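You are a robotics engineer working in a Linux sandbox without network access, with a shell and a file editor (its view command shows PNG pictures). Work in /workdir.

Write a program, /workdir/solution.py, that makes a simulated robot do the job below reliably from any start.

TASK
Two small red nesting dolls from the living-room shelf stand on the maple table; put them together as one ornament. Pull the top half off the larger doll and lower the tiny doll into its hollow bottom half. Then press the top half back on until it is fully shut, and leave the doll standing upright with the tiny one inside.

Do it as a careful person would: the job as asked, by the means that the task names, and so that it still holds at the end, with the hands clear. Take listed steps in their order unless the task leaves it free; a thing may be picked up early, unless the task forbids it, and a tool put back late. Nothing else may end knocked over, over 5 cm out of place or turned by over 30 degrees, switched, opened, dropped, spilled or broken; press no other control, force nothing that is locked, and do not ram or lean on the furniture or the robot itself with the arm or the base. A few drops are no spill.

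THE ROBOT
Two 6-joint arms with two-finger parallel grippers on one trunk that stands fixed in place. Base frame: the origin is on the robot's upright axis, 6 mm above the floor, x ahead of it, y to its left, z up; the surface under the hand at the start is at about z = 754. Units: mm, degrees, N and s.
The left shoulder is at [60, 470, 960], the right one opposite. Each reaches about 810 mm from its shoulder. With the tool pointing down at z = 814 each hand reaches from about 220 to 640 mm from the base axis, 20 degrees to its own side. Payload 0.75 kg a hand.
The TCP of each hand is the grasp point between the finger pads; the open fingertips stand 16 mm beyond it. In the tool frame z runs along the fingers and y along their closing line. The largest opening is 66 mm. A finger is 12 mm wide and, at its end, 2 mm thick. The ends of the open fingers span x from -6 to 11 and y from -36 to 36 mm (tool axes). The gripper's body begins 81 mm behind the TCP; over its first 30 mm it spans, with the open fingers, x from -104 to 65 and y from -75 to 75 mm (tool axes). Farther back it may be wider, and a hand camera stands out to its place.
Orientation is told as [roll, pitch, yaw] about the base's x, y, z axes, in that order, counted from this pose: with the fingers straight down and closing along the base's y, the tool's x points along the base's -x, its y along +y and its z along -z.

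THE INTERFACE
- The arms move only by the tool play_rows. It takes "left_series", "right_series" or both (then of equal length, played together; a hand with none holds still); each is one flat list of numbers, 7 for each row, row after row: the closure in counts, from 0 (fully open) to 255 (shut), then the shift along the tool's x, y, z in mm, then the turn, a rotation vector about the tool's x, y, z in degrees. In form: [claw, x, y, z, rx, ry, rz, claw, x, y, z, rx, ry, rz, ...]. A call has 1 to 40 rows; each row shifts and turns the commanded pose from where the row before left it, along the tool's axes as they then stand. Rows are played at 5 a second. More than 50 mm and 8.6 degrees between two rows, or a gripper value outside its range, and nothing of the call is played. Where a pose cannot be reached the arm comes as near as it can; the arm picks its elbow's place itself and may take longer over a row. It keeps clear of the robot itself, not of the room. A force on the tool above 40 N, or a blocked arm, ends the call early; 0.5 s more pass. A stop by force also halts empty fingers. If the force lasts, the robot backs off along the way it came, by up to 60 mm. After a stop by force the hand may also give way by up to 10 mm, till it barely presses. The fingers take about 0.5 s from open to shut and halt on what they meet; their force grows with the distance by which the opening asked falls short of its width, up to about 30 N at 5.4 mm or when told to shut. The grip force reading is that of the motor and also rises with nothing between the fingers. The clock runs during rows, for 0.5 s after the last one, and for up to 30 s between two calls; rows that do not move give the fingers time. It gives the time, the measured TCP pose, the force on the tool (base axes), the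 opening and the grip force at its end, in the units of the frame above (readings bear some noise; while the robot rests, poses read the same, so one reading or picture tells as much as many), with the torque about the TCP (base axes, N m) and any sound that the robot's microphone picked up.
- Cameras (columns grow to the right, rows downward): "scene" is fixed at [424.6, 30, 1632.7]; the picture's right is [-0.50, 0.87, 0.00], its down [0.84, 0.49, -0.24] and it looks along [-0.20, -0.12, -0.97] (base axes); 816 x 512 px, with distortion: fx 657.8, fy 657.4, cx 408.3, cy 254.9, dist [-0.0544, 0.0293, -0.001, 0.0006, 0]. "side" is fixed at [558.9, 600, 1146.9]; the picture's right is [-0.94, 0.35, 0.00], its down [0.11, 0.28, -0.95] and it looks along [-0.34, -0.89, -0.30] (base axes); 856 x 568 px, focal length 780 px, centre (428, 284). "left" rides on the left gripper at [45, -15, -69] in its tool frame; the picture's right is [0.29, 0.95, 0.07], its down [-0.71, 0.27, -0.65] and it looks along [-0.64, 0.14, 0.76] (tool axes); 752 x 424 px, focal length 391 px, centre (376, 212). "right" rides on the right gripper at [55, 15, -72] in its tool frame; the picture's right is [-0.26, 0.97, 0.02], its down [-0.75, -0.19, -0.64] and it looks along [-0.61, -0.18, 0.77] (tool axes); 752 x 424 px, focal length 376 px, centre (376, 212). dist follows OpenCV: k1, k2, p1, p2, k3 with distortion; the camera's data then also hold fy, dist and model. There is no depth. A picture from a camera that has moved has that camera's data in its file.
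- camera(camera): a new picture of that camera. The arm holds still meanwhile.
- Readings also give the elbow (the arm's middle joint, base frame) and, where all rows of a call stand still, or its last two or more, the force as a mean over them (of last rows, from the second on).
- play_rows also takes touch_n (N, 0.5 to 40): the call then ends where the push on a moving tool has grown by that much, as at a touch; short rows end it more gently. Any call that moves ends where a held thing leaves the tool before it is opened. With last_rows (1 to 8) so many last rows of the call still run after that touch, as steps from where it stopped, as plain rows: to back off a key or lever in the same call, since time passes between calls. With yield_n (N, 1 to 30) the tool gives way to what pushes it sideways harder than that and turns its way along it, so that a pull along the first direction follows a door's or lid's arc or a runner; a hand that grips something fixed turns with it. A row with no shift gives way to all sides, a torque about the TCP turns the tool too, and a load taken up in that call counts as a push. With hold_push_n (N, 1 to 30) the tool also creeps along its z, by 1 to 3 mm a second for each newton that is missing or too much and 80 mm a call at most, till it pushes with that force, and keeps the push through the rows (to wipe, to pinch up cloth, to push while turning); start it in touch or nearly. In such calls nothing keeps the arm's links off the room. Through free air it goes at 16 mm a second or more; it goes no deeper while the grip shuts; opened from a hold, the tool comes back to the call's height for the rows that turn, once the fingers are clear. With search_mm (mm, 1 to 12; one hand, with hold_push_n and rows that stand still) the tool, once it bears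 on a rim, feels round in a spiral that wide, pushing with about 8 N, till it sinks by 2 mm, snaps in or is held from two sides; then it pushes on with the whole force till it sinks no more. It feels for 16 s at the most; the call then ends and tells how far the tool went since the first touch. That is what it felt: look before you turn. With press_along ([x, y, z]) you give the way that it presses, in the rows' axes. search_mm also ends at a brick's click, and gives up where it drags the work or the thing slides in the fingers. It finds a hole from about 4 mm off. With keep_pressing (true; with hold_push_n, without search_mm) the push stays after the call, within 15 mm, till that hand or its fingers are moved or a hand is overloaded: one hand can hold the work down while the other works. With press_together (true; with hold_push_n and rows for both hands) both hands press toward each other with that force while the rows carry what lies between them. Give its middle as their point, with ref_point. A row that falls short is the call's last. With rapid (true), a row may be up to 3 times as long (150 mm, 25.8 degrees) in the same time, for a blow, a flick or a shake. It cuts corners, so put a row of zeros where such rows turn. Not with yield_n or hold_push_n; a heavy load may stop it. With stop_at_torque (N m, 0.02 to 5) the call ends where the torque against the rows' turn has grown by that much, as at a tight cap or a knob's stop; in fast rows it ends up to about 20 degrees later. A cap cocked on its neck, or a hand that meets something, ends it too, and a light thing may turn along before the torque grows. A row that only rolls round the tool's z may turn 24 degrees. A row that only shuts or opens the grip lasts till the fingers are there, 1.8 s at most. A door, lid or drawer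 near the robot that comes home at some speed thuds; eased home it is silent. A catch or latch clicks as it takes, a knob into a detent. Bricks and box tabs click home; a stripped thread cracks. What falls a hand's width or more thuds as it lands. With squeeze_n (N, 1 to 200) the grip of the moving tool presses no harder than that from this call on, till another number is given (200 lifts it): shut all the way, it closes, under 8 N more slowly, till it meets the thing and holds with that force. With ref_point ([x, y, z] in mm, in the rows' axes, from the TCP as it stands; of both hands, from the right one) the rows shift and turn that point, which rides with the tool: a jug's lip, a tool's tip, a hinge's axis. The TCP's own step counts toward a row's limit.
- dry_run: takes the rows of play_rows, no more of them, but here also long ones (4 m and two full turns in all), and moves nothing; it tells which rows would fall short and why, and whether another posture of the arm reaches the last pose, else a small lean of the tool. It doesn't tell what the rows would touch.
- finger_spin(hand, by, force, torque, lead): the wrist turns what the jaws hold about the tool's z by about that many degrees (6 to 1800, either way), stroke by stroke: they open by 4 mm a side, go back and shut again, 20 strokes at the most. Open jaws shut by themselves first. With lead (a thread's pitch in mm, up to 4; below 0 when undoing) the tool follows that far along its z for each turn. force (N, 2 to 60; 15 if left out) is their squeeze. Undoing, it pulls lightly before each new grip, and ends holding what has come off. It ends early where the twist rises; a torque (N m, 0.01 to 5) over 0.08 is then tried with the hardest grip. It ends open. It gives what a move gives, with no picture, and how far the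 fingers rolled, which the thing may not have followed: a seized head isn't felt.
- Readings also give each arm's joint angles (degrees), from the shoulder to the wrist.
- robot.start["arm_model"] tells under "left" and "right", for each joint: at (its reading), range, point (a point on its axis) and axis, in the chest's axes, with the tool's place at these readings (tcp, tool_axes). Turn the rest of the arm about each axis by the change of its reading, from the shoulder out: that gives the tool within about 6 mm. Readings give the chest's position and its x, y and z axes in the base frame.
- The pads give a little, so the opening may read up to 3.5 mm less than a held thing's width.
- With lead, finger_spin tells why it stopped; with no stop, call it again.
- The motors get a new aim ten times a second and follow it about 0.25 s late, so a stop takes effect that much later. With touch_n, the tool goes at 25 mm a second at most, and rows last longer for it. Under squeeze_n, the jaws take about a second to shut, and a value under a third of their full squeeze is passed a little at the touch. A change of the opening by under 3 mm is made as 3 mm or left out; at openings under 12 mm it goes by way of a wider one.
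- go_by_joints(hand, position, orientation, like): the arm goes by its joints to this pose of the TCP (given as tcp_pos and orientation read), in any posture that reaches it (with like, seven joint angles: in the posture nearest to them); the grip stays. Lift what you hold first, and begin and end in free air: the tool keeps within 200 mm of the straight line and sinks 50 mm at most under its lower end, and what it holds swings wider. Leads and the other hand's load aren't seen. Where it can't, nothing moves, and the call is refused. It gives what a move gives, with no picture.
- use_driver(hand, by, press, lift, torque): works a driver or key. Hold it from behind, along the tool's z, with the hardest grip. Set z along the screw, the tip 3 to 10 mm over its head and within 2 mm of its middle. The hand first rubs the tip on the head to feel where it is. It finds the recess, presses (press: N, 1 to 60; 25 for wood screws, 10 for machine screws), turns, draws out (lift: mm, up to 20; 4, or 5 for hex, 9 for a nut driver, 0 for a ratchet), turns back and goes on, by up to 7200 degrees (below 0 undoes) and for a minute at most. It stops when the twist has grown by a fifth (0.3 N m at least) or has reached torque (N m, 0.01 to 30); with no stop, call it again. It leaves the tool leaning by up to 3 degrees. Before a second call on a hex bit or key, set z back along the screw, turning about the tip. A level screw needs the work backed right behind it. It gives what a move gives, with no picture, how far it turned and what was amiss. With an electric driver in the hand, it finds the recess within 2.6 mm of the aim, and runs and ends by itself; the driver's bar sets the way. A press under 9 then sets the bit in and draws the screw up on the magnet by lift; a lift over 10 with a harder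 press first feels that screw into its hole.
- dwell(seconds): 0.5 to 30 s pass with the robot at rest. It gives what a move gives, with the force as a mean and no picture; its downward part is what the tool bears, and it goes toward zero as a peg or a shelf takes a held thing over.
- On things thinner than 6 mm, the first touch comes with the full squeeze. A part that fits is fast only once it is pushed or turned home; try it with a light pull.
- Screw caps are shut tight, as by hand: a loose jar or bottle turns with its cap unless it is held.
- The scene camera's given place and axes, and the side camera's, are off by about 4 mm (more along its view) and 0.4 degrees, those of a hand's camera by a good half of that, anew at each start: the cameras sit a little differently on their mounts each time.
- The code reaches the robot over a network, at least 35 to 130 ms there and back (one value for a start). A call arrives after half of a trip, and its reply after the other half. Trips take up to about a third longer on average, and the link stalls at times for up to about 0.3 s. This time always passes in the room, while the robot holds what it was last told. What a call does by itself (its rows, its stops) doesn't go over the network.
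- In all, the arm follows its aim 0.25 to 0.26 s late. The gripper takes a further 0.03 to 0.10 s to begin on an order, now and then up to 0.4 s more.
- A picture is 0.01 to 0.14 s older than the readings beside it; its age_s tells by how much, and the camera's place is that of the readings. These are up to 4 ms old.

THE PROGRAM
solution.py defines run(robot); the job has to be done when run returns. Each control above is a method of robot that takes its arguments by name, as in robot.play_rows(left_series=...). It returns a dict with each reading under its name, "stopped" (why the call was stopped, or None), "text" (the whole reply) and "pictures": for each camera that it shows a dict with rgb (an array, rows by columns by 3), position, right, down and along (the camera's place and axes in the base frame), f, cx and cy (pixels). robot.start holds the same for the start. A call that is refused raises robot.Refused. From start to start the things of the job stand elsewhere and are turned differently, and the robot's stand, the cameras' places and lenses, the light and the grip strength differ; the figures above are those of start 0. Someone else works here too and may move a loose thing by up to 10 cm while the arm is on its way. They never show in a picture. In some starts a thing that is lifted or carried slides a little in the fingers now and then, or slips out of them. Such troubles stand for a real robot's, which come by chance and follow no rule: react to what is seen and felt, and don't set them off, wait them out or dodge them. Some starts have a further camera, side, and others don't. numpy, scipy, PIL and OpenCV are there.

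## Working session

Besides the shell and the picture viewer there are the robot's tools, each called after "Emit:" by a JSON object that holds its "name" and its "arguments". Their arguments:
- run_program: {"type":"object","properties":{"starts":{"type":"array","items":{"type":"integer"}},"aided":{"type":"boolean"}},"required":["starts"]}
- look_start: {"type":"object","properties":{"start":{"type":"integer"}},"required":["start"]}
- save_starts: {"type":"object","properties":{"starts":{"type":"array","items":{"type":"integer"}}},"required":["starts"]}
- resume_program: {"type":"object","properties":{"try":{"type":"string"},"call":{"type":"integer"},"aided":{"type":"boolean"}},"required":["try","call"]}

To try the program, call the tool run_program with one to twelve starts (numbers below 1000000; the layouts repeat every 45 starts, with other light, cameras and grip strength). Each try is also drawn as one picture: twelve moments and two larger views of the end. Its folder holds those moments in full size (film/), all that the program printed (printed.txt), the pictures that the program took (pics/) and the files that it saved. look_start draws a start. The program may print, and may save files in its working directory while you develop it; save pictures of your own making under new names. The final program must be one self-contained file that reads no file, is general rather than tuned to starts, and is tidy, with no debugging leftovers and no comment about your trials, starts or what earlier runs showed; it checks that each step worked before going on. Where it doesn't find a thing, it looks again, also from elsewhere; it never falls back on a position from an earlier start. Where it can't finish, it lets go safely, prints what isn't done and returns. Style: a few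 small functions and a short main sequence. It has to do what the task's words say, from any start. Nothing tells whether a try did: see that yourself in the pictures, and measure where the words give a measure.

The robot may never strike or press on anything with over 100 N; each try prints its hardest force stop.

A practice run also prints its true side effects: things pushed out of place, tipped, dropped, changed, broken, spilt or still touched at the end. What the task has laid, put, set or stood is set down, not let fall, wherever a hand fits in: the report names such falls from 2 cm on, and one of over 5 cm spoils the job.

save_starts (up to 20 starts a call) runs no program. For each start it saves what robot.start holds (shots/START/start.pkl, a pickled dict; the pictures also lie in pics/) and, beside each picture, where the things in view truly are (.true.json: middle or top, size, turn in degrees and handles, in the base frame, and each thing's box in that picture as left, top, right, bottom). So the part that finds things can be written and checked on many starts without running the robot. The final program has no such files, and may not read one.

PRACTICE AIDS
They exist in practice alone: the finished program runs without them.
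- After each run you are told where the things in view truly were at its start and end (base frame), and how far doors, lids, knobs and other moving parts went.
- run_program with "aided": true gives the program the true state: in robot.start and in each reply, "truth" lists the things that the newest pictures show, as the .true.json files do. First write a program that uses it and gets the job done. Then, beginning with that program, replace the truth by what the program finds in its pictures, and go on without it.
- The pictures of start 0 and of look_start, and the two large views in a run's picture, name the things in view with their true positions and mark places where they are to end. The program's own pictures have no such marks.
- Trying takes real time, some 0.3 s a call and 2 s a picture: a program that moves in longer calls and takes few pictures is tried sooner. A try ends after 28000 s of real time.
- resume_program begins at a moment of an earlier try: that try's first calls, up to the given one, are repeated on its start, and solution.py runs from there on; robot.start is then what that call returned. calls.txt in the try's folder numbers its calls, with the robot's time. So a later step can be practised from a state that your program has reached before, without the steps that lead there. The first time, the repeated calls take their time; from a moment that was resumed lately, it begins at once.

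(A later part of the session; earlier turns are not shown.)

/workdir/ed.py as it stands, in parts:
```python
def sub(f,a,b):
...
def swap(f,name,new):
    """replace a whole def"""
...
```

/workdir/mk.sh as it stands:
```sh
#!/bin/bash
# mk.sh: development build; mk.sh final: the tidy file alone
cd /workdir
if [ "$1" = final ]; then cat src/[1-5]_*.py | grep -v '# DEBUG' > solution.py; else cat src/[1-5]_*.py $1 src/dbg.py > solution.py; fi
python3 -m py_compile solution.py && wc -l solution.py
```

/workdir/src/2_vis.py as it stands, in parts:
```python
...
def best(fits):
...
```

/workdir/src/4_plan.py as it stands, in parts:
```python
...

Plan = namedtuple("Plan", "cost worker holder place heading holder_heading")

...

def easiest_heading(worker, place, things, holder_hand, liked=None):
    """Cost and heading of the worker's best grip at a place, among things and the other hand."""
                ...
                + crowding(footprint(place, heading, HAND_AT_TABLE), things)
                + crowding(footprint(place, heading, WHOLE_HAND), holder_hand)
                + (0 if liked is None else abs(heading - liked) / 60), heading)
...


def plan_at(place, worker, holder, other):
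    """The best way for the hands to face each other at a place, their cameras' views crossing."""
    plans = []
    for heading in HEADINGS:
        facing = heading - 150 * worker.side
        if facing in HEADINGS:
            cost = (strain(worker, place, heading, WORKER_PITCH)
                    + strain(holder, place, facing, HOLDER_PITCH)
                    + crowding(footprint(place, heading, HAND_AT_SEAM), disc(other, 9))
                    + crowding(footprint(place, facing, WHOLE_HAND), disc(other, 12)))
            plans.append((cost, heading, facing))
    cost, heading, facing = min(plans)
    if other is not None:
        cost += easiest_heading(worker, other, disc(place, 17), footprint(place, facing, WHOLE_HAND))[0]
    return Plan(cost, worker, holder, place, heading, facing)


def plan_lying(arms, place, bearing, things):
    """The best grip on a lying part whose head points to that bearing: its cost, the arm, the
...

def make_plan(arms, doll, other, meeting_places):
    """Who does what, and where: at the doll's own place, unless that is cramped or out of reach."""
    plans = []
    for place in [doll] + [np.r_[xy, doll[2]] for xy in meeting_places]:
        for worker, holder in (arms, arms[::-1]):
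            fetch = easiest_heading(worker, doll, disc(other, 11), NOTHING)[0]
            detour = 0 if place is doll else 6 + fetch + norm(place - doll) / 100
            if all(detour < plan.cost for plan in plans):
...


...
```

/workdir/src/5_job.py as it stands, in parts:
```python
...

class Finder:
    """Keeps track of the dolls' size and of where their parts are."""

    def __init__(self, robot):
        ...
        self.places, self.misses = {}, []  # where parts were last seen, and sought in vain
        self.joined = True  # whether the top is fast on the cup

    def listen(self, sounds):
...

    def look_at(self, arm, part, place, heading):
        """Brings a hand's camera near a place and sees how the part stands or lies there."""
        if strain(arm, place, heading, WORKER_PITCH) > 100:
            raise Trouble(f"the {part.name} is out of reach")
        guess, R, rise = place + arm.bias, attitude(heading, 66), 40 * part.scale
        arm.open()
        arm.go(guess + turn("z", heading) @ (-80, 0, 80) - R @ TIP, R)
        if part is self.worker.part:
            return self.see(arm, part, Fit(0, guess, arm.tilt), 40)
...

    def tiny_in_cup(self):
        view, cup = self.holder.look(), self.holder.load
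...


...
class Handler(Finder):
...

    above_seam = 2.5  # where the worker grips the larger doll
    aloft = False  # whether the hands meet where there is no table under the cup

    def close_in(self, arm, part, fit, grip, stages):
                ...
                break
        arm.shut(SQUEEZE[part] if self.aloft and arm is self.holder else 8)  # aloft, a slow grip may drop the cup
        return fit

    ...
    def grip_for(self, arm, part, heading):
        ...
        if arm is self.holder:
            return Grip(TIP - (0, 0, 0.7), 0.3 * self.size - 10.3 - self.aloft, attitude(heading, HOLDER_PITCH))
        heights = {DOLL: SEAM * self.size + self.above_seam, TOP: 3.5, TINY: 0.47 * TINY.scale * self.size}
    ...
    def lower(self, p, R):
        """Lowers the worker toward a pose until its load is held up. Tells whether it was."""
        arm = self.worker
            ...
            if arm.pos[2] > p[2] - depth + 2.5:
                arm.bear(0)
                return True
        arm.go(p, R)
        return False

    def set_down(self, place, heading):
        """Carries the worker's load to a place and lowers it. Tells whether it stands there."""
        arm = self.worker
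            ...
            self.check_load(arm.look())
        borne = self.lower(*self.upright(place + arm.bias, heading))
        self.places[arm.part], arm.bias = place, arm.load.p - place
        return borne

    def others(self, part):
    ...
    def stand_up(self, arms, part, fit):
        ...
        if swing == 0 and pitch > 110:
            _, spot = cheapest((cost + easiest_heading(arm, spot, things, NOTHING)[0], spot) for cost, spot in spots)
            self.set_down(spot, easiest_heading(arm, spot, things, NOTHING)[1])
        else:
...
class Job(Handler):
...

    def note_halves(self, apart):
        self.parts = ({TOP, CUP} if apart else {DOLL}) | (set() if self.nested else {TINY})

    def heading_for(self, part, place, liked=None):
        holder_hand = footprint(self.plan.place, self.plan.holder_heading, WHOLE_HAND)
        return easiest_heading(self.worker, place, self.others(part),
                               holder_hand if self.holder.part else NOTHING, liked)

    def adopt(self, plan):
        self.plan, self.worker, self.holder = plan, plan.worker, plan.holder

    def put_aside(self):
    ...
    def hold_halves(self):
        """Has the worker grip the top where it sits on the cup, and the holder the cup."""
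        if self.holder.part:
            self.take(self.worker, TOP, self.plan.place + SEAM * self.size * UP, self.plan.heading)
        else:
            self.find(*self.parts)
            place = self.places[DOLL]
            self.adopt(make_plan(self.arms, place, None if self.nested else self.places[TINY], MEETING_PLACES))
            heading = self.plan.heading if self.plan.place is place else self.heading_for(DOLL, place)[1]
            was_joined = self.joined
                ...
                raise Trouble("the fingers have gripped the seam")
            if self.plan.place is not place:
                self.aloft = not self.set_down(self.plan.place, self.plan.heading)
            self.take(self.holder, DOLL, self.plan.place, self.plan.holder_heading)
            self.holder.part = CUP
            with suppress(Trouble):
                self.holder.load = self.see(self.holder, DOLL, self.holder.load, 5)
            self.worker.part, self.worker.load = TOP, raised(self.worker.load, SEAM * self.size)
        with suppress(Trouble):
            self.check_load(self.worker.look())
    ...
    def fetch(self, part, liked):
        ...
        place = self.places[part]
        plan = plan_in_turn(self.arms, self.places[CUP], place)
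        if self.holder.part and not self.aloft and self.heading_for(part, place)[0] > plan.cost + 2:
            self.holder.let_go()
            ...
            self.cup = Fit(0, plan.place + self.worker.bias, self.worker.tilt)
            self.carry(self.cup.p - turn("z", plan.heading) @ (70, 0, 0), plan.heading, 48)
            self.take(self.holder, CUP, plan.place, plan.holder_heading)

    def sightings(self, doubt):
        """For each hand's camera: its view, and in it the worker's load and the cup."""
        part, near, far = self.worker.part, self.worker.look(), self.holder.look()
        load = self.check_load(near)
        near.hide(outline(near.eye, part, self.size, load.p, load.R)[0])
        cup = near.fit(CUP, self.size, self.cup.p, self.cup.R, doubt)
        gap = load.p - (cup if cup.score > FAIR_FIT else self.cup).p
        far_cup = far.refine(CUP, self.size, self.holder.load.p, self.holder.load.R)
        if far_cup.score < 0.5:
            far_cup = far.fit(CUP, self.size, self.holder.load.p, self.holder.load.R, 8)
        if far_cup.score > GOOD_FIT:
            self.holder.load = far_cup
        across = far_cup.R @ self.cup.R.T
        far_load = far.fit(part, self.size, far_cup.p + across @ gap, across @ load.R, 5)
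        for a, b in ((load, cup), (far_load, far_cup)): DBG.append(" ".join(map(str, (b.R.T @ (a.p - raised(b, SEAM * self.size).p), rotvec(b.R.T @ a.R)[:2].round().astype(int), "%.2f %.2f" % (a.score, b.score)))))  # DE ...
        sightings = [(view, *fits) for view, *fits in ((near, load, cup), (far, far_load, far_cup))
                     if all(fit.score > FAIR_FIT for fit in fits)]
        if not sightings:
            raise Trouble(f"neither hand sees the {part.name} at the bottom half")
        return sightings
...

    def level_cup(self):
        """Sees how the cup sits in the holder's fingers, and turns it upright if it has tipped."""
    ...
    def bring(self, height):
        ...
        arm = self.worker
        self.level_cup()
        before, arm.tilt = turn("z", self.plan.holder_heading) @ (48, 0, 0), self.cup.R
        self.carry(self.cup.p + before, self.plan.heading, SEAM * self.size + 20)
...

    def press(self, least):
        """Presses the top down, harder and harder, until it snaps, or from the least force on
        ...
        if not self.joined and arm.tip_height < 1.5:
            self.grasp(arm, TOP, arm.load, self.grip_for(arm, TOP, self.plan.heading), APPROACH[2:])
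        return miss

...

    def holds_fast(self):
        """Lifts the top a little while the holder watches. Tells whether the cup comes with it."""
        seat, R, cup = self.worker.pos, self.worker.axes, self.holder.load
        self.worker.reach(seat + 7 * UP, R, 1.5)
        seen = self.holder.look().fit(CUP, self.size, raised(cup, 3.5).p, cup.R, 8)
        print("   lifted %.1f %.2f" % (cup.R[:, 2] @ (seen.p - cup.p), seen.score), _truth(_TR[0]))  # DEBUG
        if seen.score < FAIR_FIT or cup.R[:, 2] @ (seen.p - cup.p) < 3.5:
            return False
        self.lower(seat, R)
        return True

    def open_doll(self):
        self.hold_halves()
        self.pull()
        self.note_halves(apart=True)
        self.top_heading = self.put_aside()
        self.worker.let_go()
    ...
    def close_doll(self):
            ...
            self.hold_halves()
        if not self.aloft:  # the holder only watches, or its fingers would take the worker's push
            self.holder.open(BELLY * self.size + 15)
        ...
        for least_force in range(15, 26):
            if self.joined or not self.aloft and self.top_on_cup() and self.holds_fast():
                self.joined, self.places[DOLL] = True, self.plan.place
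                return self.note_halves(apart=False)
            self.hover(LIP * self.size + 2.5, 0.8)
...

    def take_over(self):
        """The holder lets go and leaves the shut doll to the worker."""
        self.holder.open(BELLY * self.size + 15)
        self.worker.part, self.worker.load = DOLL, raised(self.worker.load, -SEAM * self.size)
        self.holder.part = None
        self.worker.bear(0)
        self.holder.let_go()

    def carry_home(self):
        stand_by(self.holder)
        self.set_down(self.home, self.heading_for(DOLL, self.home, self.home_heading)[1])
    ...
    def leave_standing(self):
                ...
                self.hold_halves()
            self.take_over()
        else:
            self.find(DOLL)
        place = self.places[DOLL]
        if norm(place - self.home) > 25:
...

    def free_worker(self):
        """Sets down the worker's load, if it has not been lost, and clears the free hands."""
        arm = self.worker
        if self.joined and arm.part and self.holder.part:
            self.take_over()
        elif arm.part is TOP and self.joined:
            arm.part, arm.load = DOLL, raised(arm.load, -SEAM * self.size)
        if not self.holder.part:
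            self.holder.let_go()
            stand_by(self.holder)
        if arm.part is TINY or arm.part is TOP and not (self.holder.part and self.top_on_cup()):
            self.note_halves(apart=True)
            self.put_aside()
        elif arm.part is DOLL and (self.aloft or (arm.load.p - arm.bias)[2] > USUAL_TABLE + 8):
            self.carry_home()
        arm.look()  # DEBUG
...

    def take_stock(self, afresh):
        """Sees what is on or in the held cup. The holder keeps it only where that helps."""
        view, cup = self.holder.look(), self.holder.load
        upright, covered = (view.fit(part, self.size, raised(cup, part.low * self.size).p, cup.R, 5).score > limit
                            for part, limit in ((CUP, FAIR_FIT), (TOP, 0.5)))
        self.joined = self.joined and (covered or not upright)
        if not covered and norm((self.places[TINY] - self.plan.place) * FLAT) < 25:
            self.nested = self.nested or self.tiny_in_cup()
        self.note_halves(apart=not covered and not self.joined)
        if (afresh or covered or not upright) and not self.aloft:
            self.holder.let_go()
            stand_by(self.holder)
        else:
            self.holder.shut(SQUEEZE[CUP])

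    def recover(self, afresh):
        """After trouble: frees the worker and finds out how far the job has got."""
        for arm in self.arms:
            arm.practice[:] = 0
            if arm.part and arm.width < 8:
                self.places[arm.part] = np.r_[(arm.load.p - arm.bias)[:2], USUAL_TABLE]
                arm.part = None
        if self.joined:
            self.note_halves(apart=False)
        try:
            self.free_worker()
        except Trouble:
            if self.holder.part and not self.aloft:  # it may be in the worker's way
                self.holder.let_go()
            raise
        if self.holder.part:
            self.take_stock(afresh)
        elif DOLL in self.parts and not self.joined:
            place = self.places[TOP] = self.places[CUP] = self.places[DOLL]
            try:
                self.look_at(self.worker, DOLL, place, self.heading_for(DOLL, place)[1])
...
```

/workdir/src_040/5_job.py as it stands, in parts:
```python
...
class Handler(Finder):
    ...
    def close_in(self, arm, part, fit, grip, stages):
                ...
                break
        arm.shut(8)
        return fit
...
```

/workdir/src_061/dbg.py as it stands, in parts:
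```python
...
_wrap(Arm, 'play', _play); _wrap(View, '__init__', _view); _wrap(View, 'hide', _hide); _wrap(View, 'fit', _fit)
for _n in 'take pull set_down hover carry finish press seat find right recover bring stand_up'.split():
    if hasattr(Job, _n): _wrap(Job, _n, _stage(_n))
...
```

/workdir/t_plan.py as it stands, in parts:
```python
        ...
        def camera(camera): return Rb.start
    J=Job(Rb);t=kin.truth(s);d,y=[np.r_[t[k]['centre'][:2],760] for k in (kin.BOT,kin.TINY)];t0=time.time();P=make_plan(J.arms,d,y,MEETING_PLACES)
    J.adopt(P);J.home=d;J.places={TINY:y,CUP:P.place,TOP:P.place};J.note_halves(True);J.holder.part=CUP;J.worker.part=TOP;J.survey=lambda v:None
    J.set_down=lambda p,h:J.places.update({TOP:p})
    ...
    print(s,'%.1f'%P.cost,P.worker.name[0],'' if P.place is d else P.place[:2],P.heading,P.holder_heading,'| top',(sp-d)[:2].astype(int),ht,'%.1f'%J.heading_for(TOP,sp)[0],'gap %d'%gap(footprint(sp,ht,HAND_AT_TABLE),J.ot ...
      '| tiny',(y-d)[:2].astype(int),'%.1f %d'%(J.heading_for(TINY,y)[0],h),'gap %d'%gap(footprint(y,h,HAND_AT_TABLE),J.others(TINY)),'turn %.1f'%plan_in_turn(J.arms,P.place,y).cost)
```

```bash
cd /workdir && grep -h '   lean' runs/05[3-9]*/log.txt runs/061*/log.txt | python3 -c "
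import sys,re,numpy as np
v=[np.hypot(*np.array(re.search(r'\[([^]]*)\]',l)[1].split(),float)[:2]) for l in sys.stdin]; print(len(v),np.sort(v)[-8:])"
cat > x_pry.py <<'E'
def run(robot):
    job = Job(robot)
    job.find(DOLL, TINY)
    place = job.places[DOLL]
    job.adopt(make_plan(job.arms, place, job.places[TINY], MEETING_PLACES))
    heading = job.heading_for(DOLL, place)[1]
    job.take(job.worker, DOLL, place, heading)
    arm = job.worker
    fw, sd = turn('z', heading).T[:2]
    out = []
    for force, (name, t0, s0, t1, s1) in product((5, 8, 11, 14, 17), (('A', 12, 0, 12, 0), ('B', 0, 8, 0, 12), ('C', 12, 0, 12, 10), ('D', 15, 0, 0, 0))):
        if not job.joined: break
        seat, R, base = arm.pos, arm.axes, arm.load.p
        mid = base + 30 * UP
        pose = lambda t, s, up=0: (mid + matrix(t * fw) @ (seat - mid) + s * sd + up * UP, matrix(t * fw) @ R)
        arm.go(*pose(t0, 0), 3, push=force, free=False)
        if s0: arm.go(*pose(t0, s0), 3, push=force, free=False)
        a = job.joined
        arm.go(*pose(t1, s1, 2 + t1 / 5), 3, free=False)
        b = job.joined
        if b:
            arm.reach(seat, R, 2)
        with suppress(Trouble): job.check_load(arm.look())
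        lean = np.degrees(norm(np.cross(arm.load.R[:, 2], arm.tilt[:, 2])))
        out.append('%s%d:%d%s' % (name, force, lean, '' if job.joined else '!%d%d' % (a, b)))
        if lean > 5 and job.joined:
            job.grasp(arm, DOLL, arm.load._replace(R=arm.tilt), job.grip_for(arm, DOLL, heading), APPROACH[2:])
    arm.go(arm.pos + 15 * UP, R, 3, free=False)
    arm.look(); print(*out, 'end', job.joined, _truth(_TR[0]))
E
./mk.sh x_pry.py
```

```text
98 [4.90917508 5.24785671 5.32353266 5.45893763 5.55427763 6.09590026
 6.22414653 7.28354309]
1371 solution.py
```

Emit:
{"name": "run_program", "arguments": {"starts": [111,123,21,66], "aided": true}}

```text
start 111: the program ran to its end; ended at 163 s after 131 calls; force stops 0; side effects: nesting doll/cap is still touched; picture: runs/064_start111/film.png
truly, at the start (base frame, mm): second smallest nesting doll middle [524.0, -723.0, 777.0], turned 52.0 degrees; smallest nesting doll middle [461.0, -798.0, 781.0], turned 155.0 degrees
truly, at the end (base frame, mm): second smallest nesting doll middle [528.0, -724.0, 777.0], turned 47.0 degrees; smallest nesting doll middle [461.0, -798.0, 781.0], turned 155.0 degrees; top of the second smallest nesting doll middle [528.0, -721.0, 830.0], turned 52.0 degrees; poetry book middle [429.0, -1021.0, 795.0], turned 82.0 degrees; travel book middle [429.0, -1021.0, 774.0], turned 94.0 degrees; tea timer middle [834.0, -787.0, 824.0], turned 41.0 degrees; tumbler middle [870.0, -537.0, 808.0], turned 91.0 degrees; wooden tray middle [797.0, -1065.0, 793.0], turned 41.0 degrees
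pop 160.2; A5:0 B5:0 C5:0 D5:0 A8:3 B8:2 C8:4 D8:5 A11:3 B11:4 C11:4 D11:5 A14:8 B14:0 C14:11!10 end False sec[528, -724, 777]/0 sma[461, -798, 781]/0 top[528, -721, 830]/3

start 123: the program ran to its end; ended at 146 s after 113 calls; force stops 0; side effects: nesting doll/cap is still touched; picture: runs/064_start123/film.png
truly, at the start (base frame, mm): second smallest nesting doll middle [573.0, -672.0, 778.0], turned 48.0 degrees; smallest nesting doll middle [570.0, -616.0, 782.0], turned 149.0 degrees; top of the second smallest nesting doll middle [573.0, -672.0, 806.0], turned 48.0 degrees
truly, at the end (base frame, mm): second smallest nesting doll middle [579.0, -672.0, 778.0], turned 48.0 degrees; smallest nesting doll middle [570.0, -616.0, 782.0], turned 149.0 degrees; top of the second smallest nesting doll middle [579.0, -676.0, 825.0], turned 44.0 degrees; tea timer middle [856.0, -686.0, 825.0], turned 44.0 degrees; tumbler middle [827.0, -521.0, 809.0], turned 1.0 degrees; poetry book middle [457.0, -1043.0, 796.0], turned 58.0 degrees; travel book middle [457.0, -1043.0, 775.0], turned 71.0 degrees; teaspoon middle [951.0, -538.0, 770.0], turned 63.0 degrees; wooden tray middle [897.0, -965.0, 794.0], turned 51.0 degrees
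pop 143.0; A5:2 B5:0 C5:2 D5:3 A8:3 B8:2 C8:3 D8:3 A11:5 B11:0 C11:3 D11:3 A14:7!10 end False sec[579, -672, 778]/0 sma[570, -616, 782]/0 top[579, -676, 825]/4

start 21: the program ran to its end; ended at 135 s after 97 calls; force stops 0; side effects: nesting doll/cap is still touched; picture: runs/064_start21/film.png
truly, at the start (base frame, mm): second smallest nesting doll middle [524.0, -723.0, 777.0], turned 52.0 degrees; smallest nesting doll middle [461.0, -798.0, 781.0], turned 155.0 degrees; top of the second smallest nesting doll middle [524.0, -723.0, 805.0], turned 52.0 degrees
truly, at the end (base frame, mm): second smallest nesting doll middle [526.0, -721.0, 777.0], turned 53.0 degrees; smallest nesting doll middle [461.0, -798.0, 781.0], turned 155.0 degrees; top of the second smallest nesting doll middle [529.0, -726.0, 832.0], turned 54.0 degrees; poetry book middle [429.0, -1021.0, 795.0], turned 82.0 degrees; tea timer middle [834.0, -787.0, 824.0], turned 41.0 degrees; travel book middle [429.0, -1021.0, 774.0], turned 94.0 degrees; tumbler middle [870.0, -537.0, 808.0], turned 91.0 degrees; wooden tray middle [797.0, -1065.0, 793.0], turned 41.0 degrees
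pop 131.8; A5:1 B5:0 C5:0 D5:1 A8:1 B8:1 C8:1 D8:1 A11:1 B11:1 C11:1 D11:1 A14:10!10 end False sec[526, -721, 777]/0 sma[461, -798, 781]/0 top[529, -726, 832]/1

start 66: the program ran to its end; ended at 118 s after 94 calls; force stops 0; side effects: nesting doll/cap is still touched; picture: runs/064_start66/film.png
truly, at the start (base frame, mm): second smallest nesting doll middle [524.0, -723.0, 777.0], turned 52.0 degrees; smallest nesting doll middle [461.0, -798.0, 781.0], turned 155.0 degrees
truly, at the end (base frame, mm): second smallest nesting doll middle [523.0, -723.0, 777.0], turned 55.0 degrees; smallest nesting doll middle [461.0, -798.0, 781.0], turned 155.0 degrees; top of the second smallest nesting doll middle [528.0, -716.0, 833.0], turned 54.0 degrees; tea timer middle [834.0, -787.0, 824.0], turned 41.0 degrees; poetry book middle [429.0, -1021.0, 795.0], turned 82.0 degrees; travel book middle [429.0, -1021.0, 774.0], turned 94.0 degrees; tumbler middle [870.0, -537.0, 808.0], turned 91.0 degrees; wooden tray middle [797.0, -1065.0, 793.0], turned 41.0 degrees
pop 115.1; A5:1 B5:0 C5:1 D5:1 A8:1 B8:1 C8:2 D8:2 A11:4 B11:3 C11:8!10 end False sec[523, -723, 777]/0 sma[461, -798, 781]/0 top[528, -716, 833]/4
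```

```bash
cd /workdir && python3 t_plan.py 2>&1 | sed 's/|.*turn/ t/' | tr '\n' ';' | sed 's/  */ /g'; grep -n 'aloft' src/*.py | cut -c1-60
```

```text
0 1.1 r 75 -75 t 1.1;1 9.2 l -75 75 t 1.8;2 2.2 r 80 -70 t 2.2;3 1.3 l -70 80 t 1.2;4 1.4 r 75 -75 t 1.2;5 1.1 r 75 -75 t 1.1;6 1.1 r 75 -75 t 1.1;7 3.8 r 70 -80 t 1.5;8 1.4 r 75 -75 t 1.4;9 1.1 r 75 -75 t 1.1;10 1.5 r 30 -120 t 1.2;11 1.1 r 75 -75 t 1.1;12 4.1 r 60 -90 t 2.4;13 1.8 l -70 80 t 1.6;14 1.4 r 75 -75 t 1.4;15 1.6 r 80 -70 t 1.1;16 1.5 r 30 -120 t 1.1;17 1.1 r 80 -70 t 1.1;18 1.1 r 75 -75 t 2.3;19 1.1 r 75 -75 t 1.1;20 1.5 r 35 -115 t 1.3;21 13.6 r [450. -80.] 70 -80 t 1.2;22 1.5 r 80 -70 t 1.4;23 1.6 r 80 -70 t 1.2;24 1.6 r 80 -70 t 1.2;25 1.1 r 75 -75 t 1.1;26 1.1 r 80 -70 t 1.1;27 2.0 r 55 -95 t 1.1;28 2.0 r 80 -70 t 1.9;29 1.1 r 75 -75 t 1.1;30 1.2 r 75 -75 t 1.2;31 4.8 l -85 65 t 4.3;32 1.5 r 115 -35 t 1.2;33 13.3 r [500. -80.] 75 -75 t 1.2;34 2.1 r 30 -120 t 1.1;35 1.3 r 80 -70 t 1.1;36 3.0 r 60 -90 t 1.9;37 1.5 r 65 -85 t 1.2;38 1.5 r 60 -90 t 1.2;39 10.6 r [500. 0.] 75 -75 t 1.1;40 1.3 r 80 -70 t 1.3;41 1.1 r 75 -75 t 1.1;42 1.1 l -75 75 t 1.1;43 1.4 r 80 -70 t 1.1;44 1.1 r 75 -75 t 1.1;src/5_job.py:141:    aloft = False  # whether the hands meet
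src/5_job.py:152:        arm.shut(SQUEEZE[part] if self.alof
src/5_job.py:182:            return Grip(TIP - (0, 0, 0.7), 
src/5_job.py:346:                self.aloft = not self.set_d
src/5_job.py:362:        if self.holder.part and not self.al
src/5_job.py:529:        if not self.aloft:  # the holder on
src/5_job.py:533:            if self.joined or not self.alof
src/5_job.py:552:        self.aloft = False
src/5_job.py:589:        elif arm.part is DOLL and (self.alo
src/5_job.py:604:        if (afresh or covered or not uprigh
src/5_job.py:622:            if self.holder.part and not sel
```

```bash
cd /workdir && cat ed.py; cat > e.py <<'E'
from ed import *
sub(4,'''Plan = namedtuple("Plan", "cost worker holder place heading holder_heading")''',
'''# The worker is alone where the holder cannot get to the place.
Plan = namedtuple("Plan", "cost worker holder place heading holder_heading alone")''')
swap(4,'plan_at','''def plan_at(place, worker, holder, other):
    """The best way for the hands to face each other at a place, their cameras' views crossing."""
    plans = []
    for heading in HEADINGS:
        cost = (strain(worker, place, heading, WORKER_PITCH)
                + crowding(footprint(place, heading, HAND_AT_SEAM), disc(other, 9)))
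        plans.append(Plan(cost + 15, worker, holder, place, heading, heading + 180, True))
        facing = heading - 150 * worker.side
        if facing in HEADINGS:
            cost += strain(holder, place, facing, HOLDER_PITCH)
            cost += crowding(footprint(place, facing, WHOLE_HAND), disc(other, 12))
            plans.append(Plan(cost, worker, holder, place, heading, facing, False))
    plan = cheapest(plans)
    if other is None:
        return plan
    holder_hand = NOTHING if plan.alone else footprint(place, plan.holder_heading, WHOLE_HAND)
    return plan._replace(cost=plan.cost + easiest_heading(worker, other, disc(place, 17), holder_hand)[0])
''')
sub(4,'def make_plan(arms, doll, other, meeting_places):','def make_plan(arms, doll, other):')
sub(4,'for xy in meeting_places]','for xy in MEETING_PLACES]')
sub(4,'norm(place - doll) / 100','(norm(place - doll) / 70) ** 2')
sub(5,'self.places[TINY], MEETING_PLACES))','self.places[TINY]))')
sub(5,'''    aloft = False  # whether the hands meet where there is no table under the cup
''','')
sub(5,'''arm.shut(SQUEEZE[part] if self.aloft and arm is self.holder else 8)  # aloft, a slow grip may drop the cup''','arm.shut(8)')
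sub(5,' - 10.3 - self.aloft,',' - 10.3,')
sub(5,'''    def look_at(self, arm, part, place, heading):
        """Brings a hand's camera near a place and sees how the part stands or lies there."""
        if strain(arm, place, heading, WORKER_PITCH) > 100:
            raise Trouble(f"the {part.name} is out of reach")
        guess, R, rise = place + arm.bias, attitude(heading, 66), 40 * part.scale
        arm.open()
        arm.go(guess + turn("z", heading) @ (-80, 0, 80) - R @ TIP, R)
''','''    def look_at(self, arm, part, place, heading):
        """Sees from close by how a part stands or lies at a place."""
        guess, rise = place + arm.bias, 40 * part.scale
        face(arm, place, heading)
''')
sub(5,'''class Finder:''','''def face(arm, place, heading):
    """Brings the open hand near a place, so that its camera shows it."""
    if strain(arm, place, heading, WORKER_PITCH) > 100:
        raise Trouble(f"the {arm.name} hand cannot reach {place.round()}")
    R = attitude(heading, 66)
    arm.open()
    arm.go(place + arm.bias + turn("z", heading) @ (-80, 0, 80) - R @ TIP, R)


class Finder:''')
swap(5,'tiny_in_cup','')
sub(5,'''        """Lowers the worker toward a pose until its load is held up. Tells whether it was."""''','''        """Lowers the worker toward a pose until the table bears its load."""''')
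sub(5,'''                arm.bear(0)
                return True
        arm.go(p, R)
        return False
''','''                return arm.bear(0)
        raise Trouble(f"there is no table under the {arm.part.name}")
''')
sub(5,'''and lowers it. Tells whether it stands there."""''','''and stands it there."""''')
sub(5,'borne = self.lower','self.lower')
sub(5,'''        return borne
''','')
sub(5,'''            if self.plan.place is not place:
                self.aloft = not self.set_down(self.plan.place, self.plan.heading)
            self.take(self.holder, DOLL, self.plan.place, self.plan.holder_heading)
            self.holder.part = CUP
            with suppress(Trouble):
                self.holder.load = self.see(self.holder, DOLL, self.holder.load, 5)
''','''            if self.plan.place is not place:
                self.set_down(self.plan.place, self.plan.heading)
            if not self.plan.alone:
                self.take(self.holder, DOLL, self.plan.place, self.plan.holder_heading)
                self.holder.part = CUP
                with suppress(Trouble):
                    self.holder.load = self.see(self.holder, DOLL, self.holder.load, 5)
''')
sub(5,'if self.holder.part and not self.aloft and self.heading_for','if self.holder.part and self.heading_for')
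sub(5,'''            self.carry(self.cup.p - turn("z", plan.heading) @ (70, 0, 0), plan.heading, 48)
            self.take(self.holder, CUP, plan.place, plan.holder_heading)
''','''            if not plan.alone:
                self.carry(self.cup.p - turn("z", plan.heading) @ (70, 0, 0), plan.heading, 48)
                self.take(self.holder, CUP, plan.place, plan.holder_heading)

    def watch(self):
        """A picture of the cup and its fit in it: from the holder if it is there, else from the worker."""
        arm, cup, doubt = (self.holder, self.holder.load, 8) if self.holder.part else (self.worker, self.cup, 20)
        view = arm.look()
        fit = view.refine(CUP, self.size, cup.p, cup.R)
        if fit.score < GOOD_FIT:
            fit = view.fit(CUP, self.size, cup.p, cup.R, doubt)
        return view, best([cup._replace(score=FAIR_FIT), fit])

    def tiny_in_cup(self):
        view, cup = self.watch()
        return view.shows_head(raised(cup, SEAM * self.size + 7).p)
''')
swap(5,'sightings','''    def sightings(self, doubt):
        """For each hand's camera that shows them: its view, the worker's load and the cup."""
        part, near = self.worker.part, self.worker.look()
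        load = self.check_load(near)
        near.hide(outline(near.eye, part, self.size, load.p, load.R)[0])
        cup = near.fit(CUP, self.size, self.cup.p, self.cup.R, doubt)
        sightings = [(near, load, cup)]
        if self.holder.part:
            far, far_cup = self.watch()
            if far_cup.score > GOOD_FIT:
                self.holder.load = far_cup
            across, gap = far_cup.R @ self.cup.R.T, load.p - (cup if cup.score > FAIR_FIT else self.cup).p
            sightings.append((far, far.fit(part, self.size, far_cup.p + across @ gap, across @ load.R, 5), far_cup))
        for _, a, b in (sightings * 2)[:2]: DBG.append(" ".join(map(str, (b.R.T @ (a.p - raised(b, SEAM * self.size).p), rotvec(b.R.T @ a.R)[:2].round().astype(int), "%.2f %.2f" % (a.score, b.score)))))  # DEBUG
        sightings = [(view, *fits) for view, *fits in sightings if all(fit.score > FAIR_FIT for fit in fits)]
        if not sightings:
            raise Trouble(f"neither hand sees the {part.name} at the bottom half")
        return sightings
''')
swap(5,'level_cup','')
sub(5,'''        self.level_cup()
''','')
sub(5,'''    def press(self, least):''','''    def pry(self):
        """With one hand: tips the doll on its rim and presses, harder and harder, until the top lifts off."""
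        arm = self.worker
        for force, angle in zip(range(12, 24, 2), 3 * (13, -13)):
            seat, R, top = arm.pos, arm.axes, arm.load.p
            tipped = matrix(angle * turn("z", self.plan.heading)[:, 0]) @ R
            arm.go(seat, tipped, 3, push=force, free=False)
            arm.go(seat + 4 * UP, tipped, 3, free=False)
            arm.go(seat + 14 * UP, R, 3)
            if self.offset(20)[2] > 5:
                self.joined = False
                return
            self.lower(*self.upright(top, self.plan.heading))
            self.regrip()
        raise Trouble("the top did not come off")

    def regrip(self):
        arm = self.worker
        self.grasp(arm, TOP, arm.load._replace(R=arm.tilt), self.grip_for(arm, TOP, self.plan.heading), APPROACH[2:])

    def press(self, least):''')
sub(5,'''            self.grasp(arm, TOP, arm.load, self.grip_for(arm, TOP, self.plan.heading), APPROACH[2:])
        return miss''','''            self.regrip()
        return miss''')
swap(5,'holds_fast','''    def holds_fast(self):
        """Lifts the top a little. Tells whether the cup comes with it."""
        seat, R, cup = self.worker.pos, self.worker.axes, self.watch()[1]
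        self.worker.reach(seat + 9 * UP, R, 1.5)
        lifted = (self.watch()[1].p - cup.p)[2]
        print("   lifted %.1f" % lifted, _truth(_TR[0]))  # DEBUG
        if lifted > 5.5:
            self.lower(seat, R)
        return lifted > 5.5
''')
sub(5,'''        self.pull()
        self.note_halves(apart=True)
''','''        if self.plan.alone:
            self.pry()
        else:
            self.pull()
        self.note_halves(apart=True)
''')
sub(5,'if not self.aloft:  # the holder only','if self.holder.part:  # the holder only')
sub(5,'if self.joined or not self.aloft and self.top_on_cup()','if self.joined or self.top_on_cup()')
sub(5,'''        self.aloft = False
''','')
sub(5,'''        elif arm.part is DOLL and (self.aloft or (arm.load.p - arm.bias)[2] > USUAL_TABLE + 8):''','''        elif arm.part is DOLL and (arm.load.p - arm.bias)[2] > USUAL_TABLE + 8:''')
sub(5,'''        if self.holder.part:
            if not arm.part:
                self.hold_halves()
            self.take_over()
        else:
            self.find(DOLL)
''','''        self.take_over()
        if not arm.part:
            self.find(DOLL)
''')
swap(5,'take_over','''    def take_over(self):
        """The holder lets go of the shut doll; with the top, the worker now has all of it."""
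        if self.holder.part:
            self.holder.open(BELLY * self.size + 15)
        if self.worker.part is TOP:
            self.worker.part, self.worker.load = DOLL, raised(self.worker.load, -SEAM * self.size)
            self.worker.bear(0)
        if self.holder.part:
            self.holder.let_go()
''')
swap(5,'free_worker','''    def free_worker(self):
        """Sets down the worker's load, if it has not been lost, and clears the free hands."""
        arm = self.worker
        if not self.holder.part:
            self.holder.let_go()
            stand_by(self.holder)
        if arm.part is TINY or arm.part is TOP and not self.top_on_cup():
            self.note_halves(apart=True)
            self.put_aside()
        elif arm.part is DOLL and (arm.load.p - arm.bias)[2] > USUAL_TABLE + 8:
            self.carry_home()
        arm.look()  # DEBUG
        arm.let_go()
        stand_by(arm)
''')
swap(5,'take_stock','''    def take_stock(self, afresh):
        """Sees what is on or in the cup. The holder keeps it only where that helps."""
        if not self.holder.part:
            face(self.worker, self.places[CUP], self.heading_for(CUP, self.places[CUP])[1])
            self.cup = Fit(0, self.places[CUP] + self.worker.bias, self.worker.tilt)
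        view, cup = self.watch()
        covered = view.fit(TOP, self.size, raised(cup, SEAM * self.size).p, cup.R, 5).score > 0.5
        if not covered and norm((self.places[TINY] - self.places[CUP]) * FLAT) < 25:
            self.nested = self.nested or self.tiny_in_cup()
        self.note_halves(apart=not covered)
        if not self.holder.part:
            stand_by(self.worker)
        elif afresh or covered or cup.score <= FAIR_FIT:
            self.holder.let_go()
            stand_by(self.holder)
        else:
            self.holder.shut(SQUEEZE[CUP])
''')
swap(5,'recover','''    def recover(self, afresh):
        """After trouble: frees the worker and finds out how far the job has got."""
        for arm in self.arms:
            arm.practice[:] = 0
            if arm.part and arm.width < 8:
                part = DOLL if self.joined and arm.part is TOP else arm.part
                self.places[part], arm.part = np.r_[(arm.load.p - arm.bias)[:2], USUAL_TABLE], None
        if self.joined:
            self.note_halves(apart=False)
            self.take_over()
        try:
            self.free_worker()
        except Trouble:
            if self.holder.part:  # it may be in the worker's way
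                self.holder.let_go()
            raise
        if not self.joined:
            self.take_stock(afresh)
''')
sub(5,'''        self.plan, self.worker, self.holder = plan, plan.worker, plan.holder
''','''        self.plan, self.worker, self.holder = plan, plan.worker, plan.holder
''')
sub(5,'''            place = self.places[DOLL]
            self.adopt(make_plan''','''            place = self.places[TOP] = self.places[CUP] = self.places[DOLL]
            self.adopt(make_plan''')
E
python3 e.py; sed -i 's/,y,MEETING_PLACES)/,y)/' t_plan.py; grep -n aloft src/*.py; sed -i "s/'take pull set_down/'take pry pull set_down/" src/dbg.py; ./mk.sh; python3 t_plan.py 1 21 33 39; sed -n '/def hold_halves/,/def fetch/p' src/5_job.py
```

```text
def sub(f,a,b):
    f='/workdir/src/'+{1:'1_head',2:'2_vis',3:'3_arm',4:'4_plan',5:'5_job',6:'dbg'}[f]+'.py'
    s=open(f).read(); assert s.count(a)==1,(f,a,s.count(a)); open(f,'w').write(s.replace(a,b))
def swap(f,name,new):
    """replace a whole def"""
    import re
    f='/workdir/src/'+{1:'1_head',2:'2_vis',3:'3_arm',4:'4_plan',5:'5_job',6:'dbg'}[f]+'.py'
    L=open(f).read().split('\n'); I=[i for i,l in enumerate(L) if re.match(r' *def %s\(' % name,l)]; assert len(I)==1,(name,I)
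    i=I[0]; ind=len(L[i])-len(L[i].lstrip()); j=i+1
    while j<len(L) and (not L[j].strip() or len(L[j])-len(L[j].lstrip())>ind): j+=1
    while not L[j-1].strip(): j-=1
    L[i:j+(not new)]=new.strip('\n').split('\n') if new else []; open(f,'w').write('\n'.join(L))
1358 solution.py
1 9.2 l  -75 75 | top [45 77] -75 0.4 gap 47 | tiny [-40  37] 3.8 -75 gap 11 turn 1.8
21 15.0 r  0 180 | top [-45  77] 0 0.0 gap 47 | tiny [-63 -75] 0.0 0 gap 54 turn 15.0
33 15.7 r  5 185 | top [  0 -90] 5 0.0 gap 40 | tiny [-3 56] 7.4 -40 gap 13 turn 15.7
39 10.7 l [450. -40.] -80 70 | top [90  0] -80 0.5 gap 32 | tiny [-43   8] 0.0 -80 gap 42 turn 1.1
    def hold_halves(self):
        """Has the worker grip the top where it sits on the cup, and the holder the cup."""
        if self.holder.part:
            self.take(self.worker, TOP, self.plan.place + SEAM * self.size * UP, self.plan.heading)
        else:
            self.find(*self.parts)
            place = self.places[TOP] = self.places[CUP] = self.places[DOLL]
            self.adopt(make_plan(self.arms, place, None if self.nested else self.places[TINY]))
            heading = self.plan.heading if self.plan.place is place else self.heading_for(DOLL, place)[1]
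            was_joined = self.joined
            self.take(self.worker, DOLL, place, heading)
            if self.home is None:
                self.home, self.home_heading = place, heading
            if was_joined and not self.joined:
                self.above_seam += 1.5
                raise Trouble("the fingers have gripped the seam")
            if self.plan.place is not place:
                self.set_down(self.plan.place, self.plan.heading)
            if not self.plan.alone:
                self.take(self.holder, DOLL, self.plan.place, self.plan.holder_heading)
                self.holder.part = CUP
                with suppress(Trouble):
                    self.holder.load = self.see(self.holder, DOLL, self.holder.load, 5)
            self.worker.part, self.worker.load = TOP, raised(self.worker.load, SEAM * self.size)
        with suppress(Trouble):
            self.check_load(self.worker.look())
        self.cup = raised(self.worker.load, -SEAM * self.size)._replace(R=self.worker.tilt)
        self.places[TOP] = self.places[CUP] = self.plan.place

    def fetch(self, part, liked):
```

```bash
cd /workdir && cat > e.py <<'E'
from ed import *
swap(4,'plan_at','''def plan_at(place, worker, holder, things):
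    """The best way for the hands to face each other at a place, their cameras' views crossing."""
    plans = []
    for heading in HEADINGS:
        cost = strain(worker, place, heading, WORKER_PITCH)
        cost += crowding(footprint(place, heading, HAND_AT_SEAM), things)
        plans.append(Plan(cost + 15, worker, holder, place, heading, heading + 180, True))
        facing = heading - 150 * worker.side
        if facing in HEADINGS:
            cost += strain(holder, place, facing, HOLDER_PITCH)
            cost += crowding(footprint(place, facing, WHOLE_HAND), things)
            plans.append(Plan(cost, worker, holder, place, heading, facing, False))
    return cheapest(plans)


def holder_hand(plan):
    return NOTHING if plan.alone else footprint(plan.place, plan.holder_heading, WHOLE_HAND)
''')
swap(4,'make_plan','''def make_plan(arms, doll, tiny):
    """Who does what, and where: at the doll's own place, unless that is cramped or out of reach."""
    plans, things = [], disc(tiny, 11)
    for place in [doll] + [np.r_[xy, doll[2]] for xy in MEETING_PLACES]:
        for worker, holder in (arms, arms[::-1]):
            fetch = easiest_heading(worker, doll, things)[0]
            cost = 0 if place is doll else 6 + fetch + (norm(place - doll) / 90) ** 2
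            if all(cost < plan.cost for plan in plans):
                plan = plan_at(place, worker, holder, things)
                if tiny is not None:
                    cost += easiest_heading(worker, tiny, disc(place, 17), holder_hand(plan))[0]
                plans.append(plan._replace(cost=plan.cost + cost))
    return cheapest(plans)
''')
swap(4,'plan_in_turn','''def plan_in_turn(arms, cup, part, things):
    """Who does what where the worker takes a part before the holder comes to the cup."""
    plans = [plan_at(cup, worker, holder, things) for worker, holder in (arms, arms[::-1])]
    fetches = [easiest_heading(plan.worker, part, np.r_[things, disc(cup, 17)])[0] for plan in plans]
    return cheapest(plan._replace(cost=plan.cost + fetch) for plan, fetch in zip(plans, fetches))
''')
sub(4,'def easiest_heading(worker, place, things, holder_hand, liked=None):','def easiest_heading(worker, place, things, other_hand=NOTHING, liked=None):')
sub(4,'WHOLE_HAND), holder_hand)','WHOLE_HAND), other_hand)')
sub(5,'easiest_heading(arm, spot, things, NOTHING)[0]','easiest_heading(arm, spot, things)[0]')
sub(5,'easiest_heading(arm, spot, things, NOTHING)[1]','easiest_heading(arm, spot, things)[1]')
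swap(5,'others','''    def others(self, *parts):
        """Discs for all parts but these."""
        return np.vstack([NOTHING] + [disc(self.places[part], 17 * part.scale) for part in self.parts - set(parts)])
''')
swap(5,'heading_for','''    def heading_for(self, part, place, liked=None):
        other_hand = holder_hand(self.plan) if self.holder.part else NOTHING
        return easiest_heading(self.worker, place, self.others(part), other_hand, liked)
''')
sub(5,'plan_in_turn(self.arms, self.places[CUP], place)','plan_in_turn(self.arms, self.places[CUP], place, self.others(CUP, part))')
swap(5,'note_halves','''    def note_halves(self, apart):
        if DOLL in self.parts:
            self.places[TOP] = self.places[CUP] = self.places.get(DOLL)
        else:
            self.places[DOLL] = self.places[CUP]
        self.parts = ({TOP, CUP} if apart else {DOLL}) | (set() if self.nested else {TINY})
''')
swap(5,'hold_halves','''    def hold_halves(self):
        """Has the worker grip the top where it sits on the cup, and the holder the cup."""
        self.find(*self.parts)
        place, was_joined = self.places[DOLL], self.joined
        self.adopt(make_plan(self.arms, place, None if self.nested else self.places[TINY]))
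        plan, worker, holder = self.plan, self.worker, self.holder
        heading = plan.heading if plan.place is place else self.heading_for(DOLL, place)[1]
        self.take(worker, DOLL, place, heading)
        if self.home is None:
            self.home, self.home_heading = place, heading
        if was_joined and not self.joined:
            self.above_seam += 1.5
            raise Trouble("the fingers have gripped the seam")
        if plan.place is not place:
            self.set_down(plan.place, plan.heading)
        if not plan.alone:
            self.take(holder, DOLL, plan.place, plan.holder_heading)
            holder.part = CUP
            with suppress(Trouble):
                holder.load = self.see(holder, DOLL, holder.load, 5)
        worker.part, worker.load = TOP, raised(worker.load, SEAM * self.size)
        with suppress(Trouble):
            self.check_load(worker.look())
        self.cup = raised(worker.load, -SEAM * self.size)._replace(R=worker.tilt)
''')
sub(5,'''                self.joined, self.places[DOLL] = True, self.plan.place
''','''                self.joined = True
''')
sub(5,'''                part = DOLL if self.joined and arm.part is TOP else arm.part
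                self.places[part], arm.part = np.r_[(arm.load.p - arm.bias)[:2], USUAL_TABLE], None
''','''                self.places[arm.part] = np.r_[(arm.load.p - arm.bias)[:2], USUAL_TABLE]
                arm.part = None
''')
sub(5,'''        if not self.holder.part:
            face(self.worker, self.places[CUP], self.heading_for(CUP, self.places[CUP])[1])
            self.cup = Fit(0, self.places[CUP] + self.worker.bias, self.worker.tilt)
''','''        part = CUP if CUP in self.parts else DOLL
        place = self.places[part]
        if not self.holder.part:
            face(self.worker, place, self.heading_for(part, place)[1])
            self.cup = Fit(0, place + self.worker.bias, self.worker.tilt)
''')
sub(5,'(self.places[TINY] - self.places[CUP]) * FLAT','(self.places[TINY] - place) * FLAT')
E
python3 e.py; sed -i 's/plan_in_turn(J.arms,P.place,y)/plan_in_turn(J.arms,P.place,y,NOTHING)/; s/J.places={TINY:y,/J.places={TINY:y,DOLL:P.place,/' t_plan.py; ./mk.sh; python3 t_plan.py 1 21 33 39 31 12
```

```text
1361 solution.py
1 9.9 l  -75 75 | top [45 77] -75 0.4 gap 47 | tiny [-40  37] 3.8 -75 gap 11 turn 1.8
21 15.0 r  0 180 | top [-45  77] 0 0.0 gap 47 | tiny [-63 -75] 0.0 0 gap 54 turn 15.0
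33 15.7 r  5 185 | top [  0 -60] 15 0.1 gap 16 | tiny [-3 56] 0.7 -40 gap 13 turn 15.7
39 10.5 l [450. -40.] -80 70 | top [90  0] -80 0.5 gap 32 | tiny [-43   8] 0.0 -80 gap 42 turn 1.1
31 4.8 l  -85 65 | top [-77  45] -85 0.0 gap 47 | tiny [123 -18] 0.6 -80 gap 55 turn 4.3
12 4.1 r  60 -90 | top [ 45 -77] 60 0.2 gap 47 | tiny [-95 -70] 0.0 30 gap 75 turn 2.4
```

Emit:
{"name": "run_program", "arguments": {"starts": [111,123,21,78], "aided": true}}

```text
start 111: the program ran to its end; ended at 817 s after 539 calls; force stops 0; side effects: nesting doll tipped; nesting doll was pushed out of place; picture: runs/065_start111/film.png
truly, at the start (base frame, mm): second smallest nesting doll middle [524.0, -723.0, 777.0], turned 52.0 degrees; smallest nesting doll middle [461.0, -798.0, 781.0], turned 155.0 degrees
truly, at the end (base frame, mm): second smallest nesting doll middle [468.0, -696.0, 777.0], turned 44.0 degrees; smallest nesting doll middle [576.0, -696.0, 781.0], turned -162.0 degrees
 Trouble: neither hand sees the tiny doll at the bottom half; Trouble: neither hand sees the tiny doll at the bottom half; Trouble: neither hand sees the tiny doll at the bottom half; Trouble: neither hand sees the tiny doll at the bottom half; Trouble: neither hand sees the tiny doll at the bottom half; Trouble: neither hand sees the tiny doll at the bottom half; Not done: the tiny doll is not inside the larger one.

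start 123: the program ran to its end; ended at 612 s after 437 calls; force stops 0; side effects: none; picture: runs/065_start123/film.png
truly, at the start (base frame, mm): second smallest nesting doll middle [573.0, -672.0, 778.0], turned 48.0 degrees; smallest nesting doll middle [570.0, -616.0, 782.0], turned 149.0 degrees; top of the second smallest nesting doll middle [573.0, -672.0, 806.0], turned 48.0 degrees
truly, at the end (base frame, mm): second smallest nesting doll middle [588.0, -685.0, 778.0], turned 75.0 degrees; smallest nesting doll middle [587.0, -686.0, 787.0], turned -135.0 degrees
Trouble: the top half has slid in the right hand; Trouble: the top half has slid in the right hand; Trouble: the top half has slid in the right hand; pop 436.6; snap 591.5; Done: the doll stands shut, with the tiny one inside.

start 21: the program ran to its end; ended at 587 s after 416 calls; force stops 0; side effects: none; picture: runs/065_start21/film.png
truly, at the start (base frame, mm): second smallest nesting doll middle [524.0, -723.0, 777.0], turned 52.0 degrees; smallest nesting doll middle [461.0, -798.0, 781.0], turned 155.0 degrees; top of the second smallest nesting doll middle [524.0, -723.0, 805.0], turned 52.0 degrees
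truly, at the end (base frame, mm): second smallest nesting doll middle [543.0, -745.0, 777.0], turned 64.0 degrees; smallest nesting doll middle [542.0, -745.0, 785.0], turned 156.0 degrees
Trouble: the top did not come off; pop 378.6; Trouble: the right camera does not show the tiny doll where it should be; snap 566.7; Done: the doll stands shut, with the tiny one inside.

start 78: the program ran to its end; ended at 728 s after 510 calls; force stops 0; side effects: none; picture: runs/065_start78/film.png
truly, at the start (base frame, mm): second smallest nesting doll middle [573.0, -672.0, 778.0], turned 48.0 degrees; smallest nesting doll middle [570.0, -616.0, 782.0], turned 149.0 degrees; top of the second smallest nesting doll middle [573.0, -672.0, 806.0], turned 48.0 degrees
truly, at the end (base frame, mm): second smallest nesting doll middle [572.0, -671.0, 778.0], turned -123.0 degrees; smallest nesting doll middle [570.0, -616.0, 782.0], turned 149.0 degrees
ble: the top half has slid in the right hand; Trouble: the top half has slid in the right hand; Trouble: the top half has slid in the right hand; Trouble: the top half has slid in the right hand; Trouble: the top half has slid in the right hand; Trouble: there is no table under the larger doll; Trouble: neither hand sees the top half at the bottom half; pop 700.5; Not done: the tiny doll is not inside the larger one.
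```

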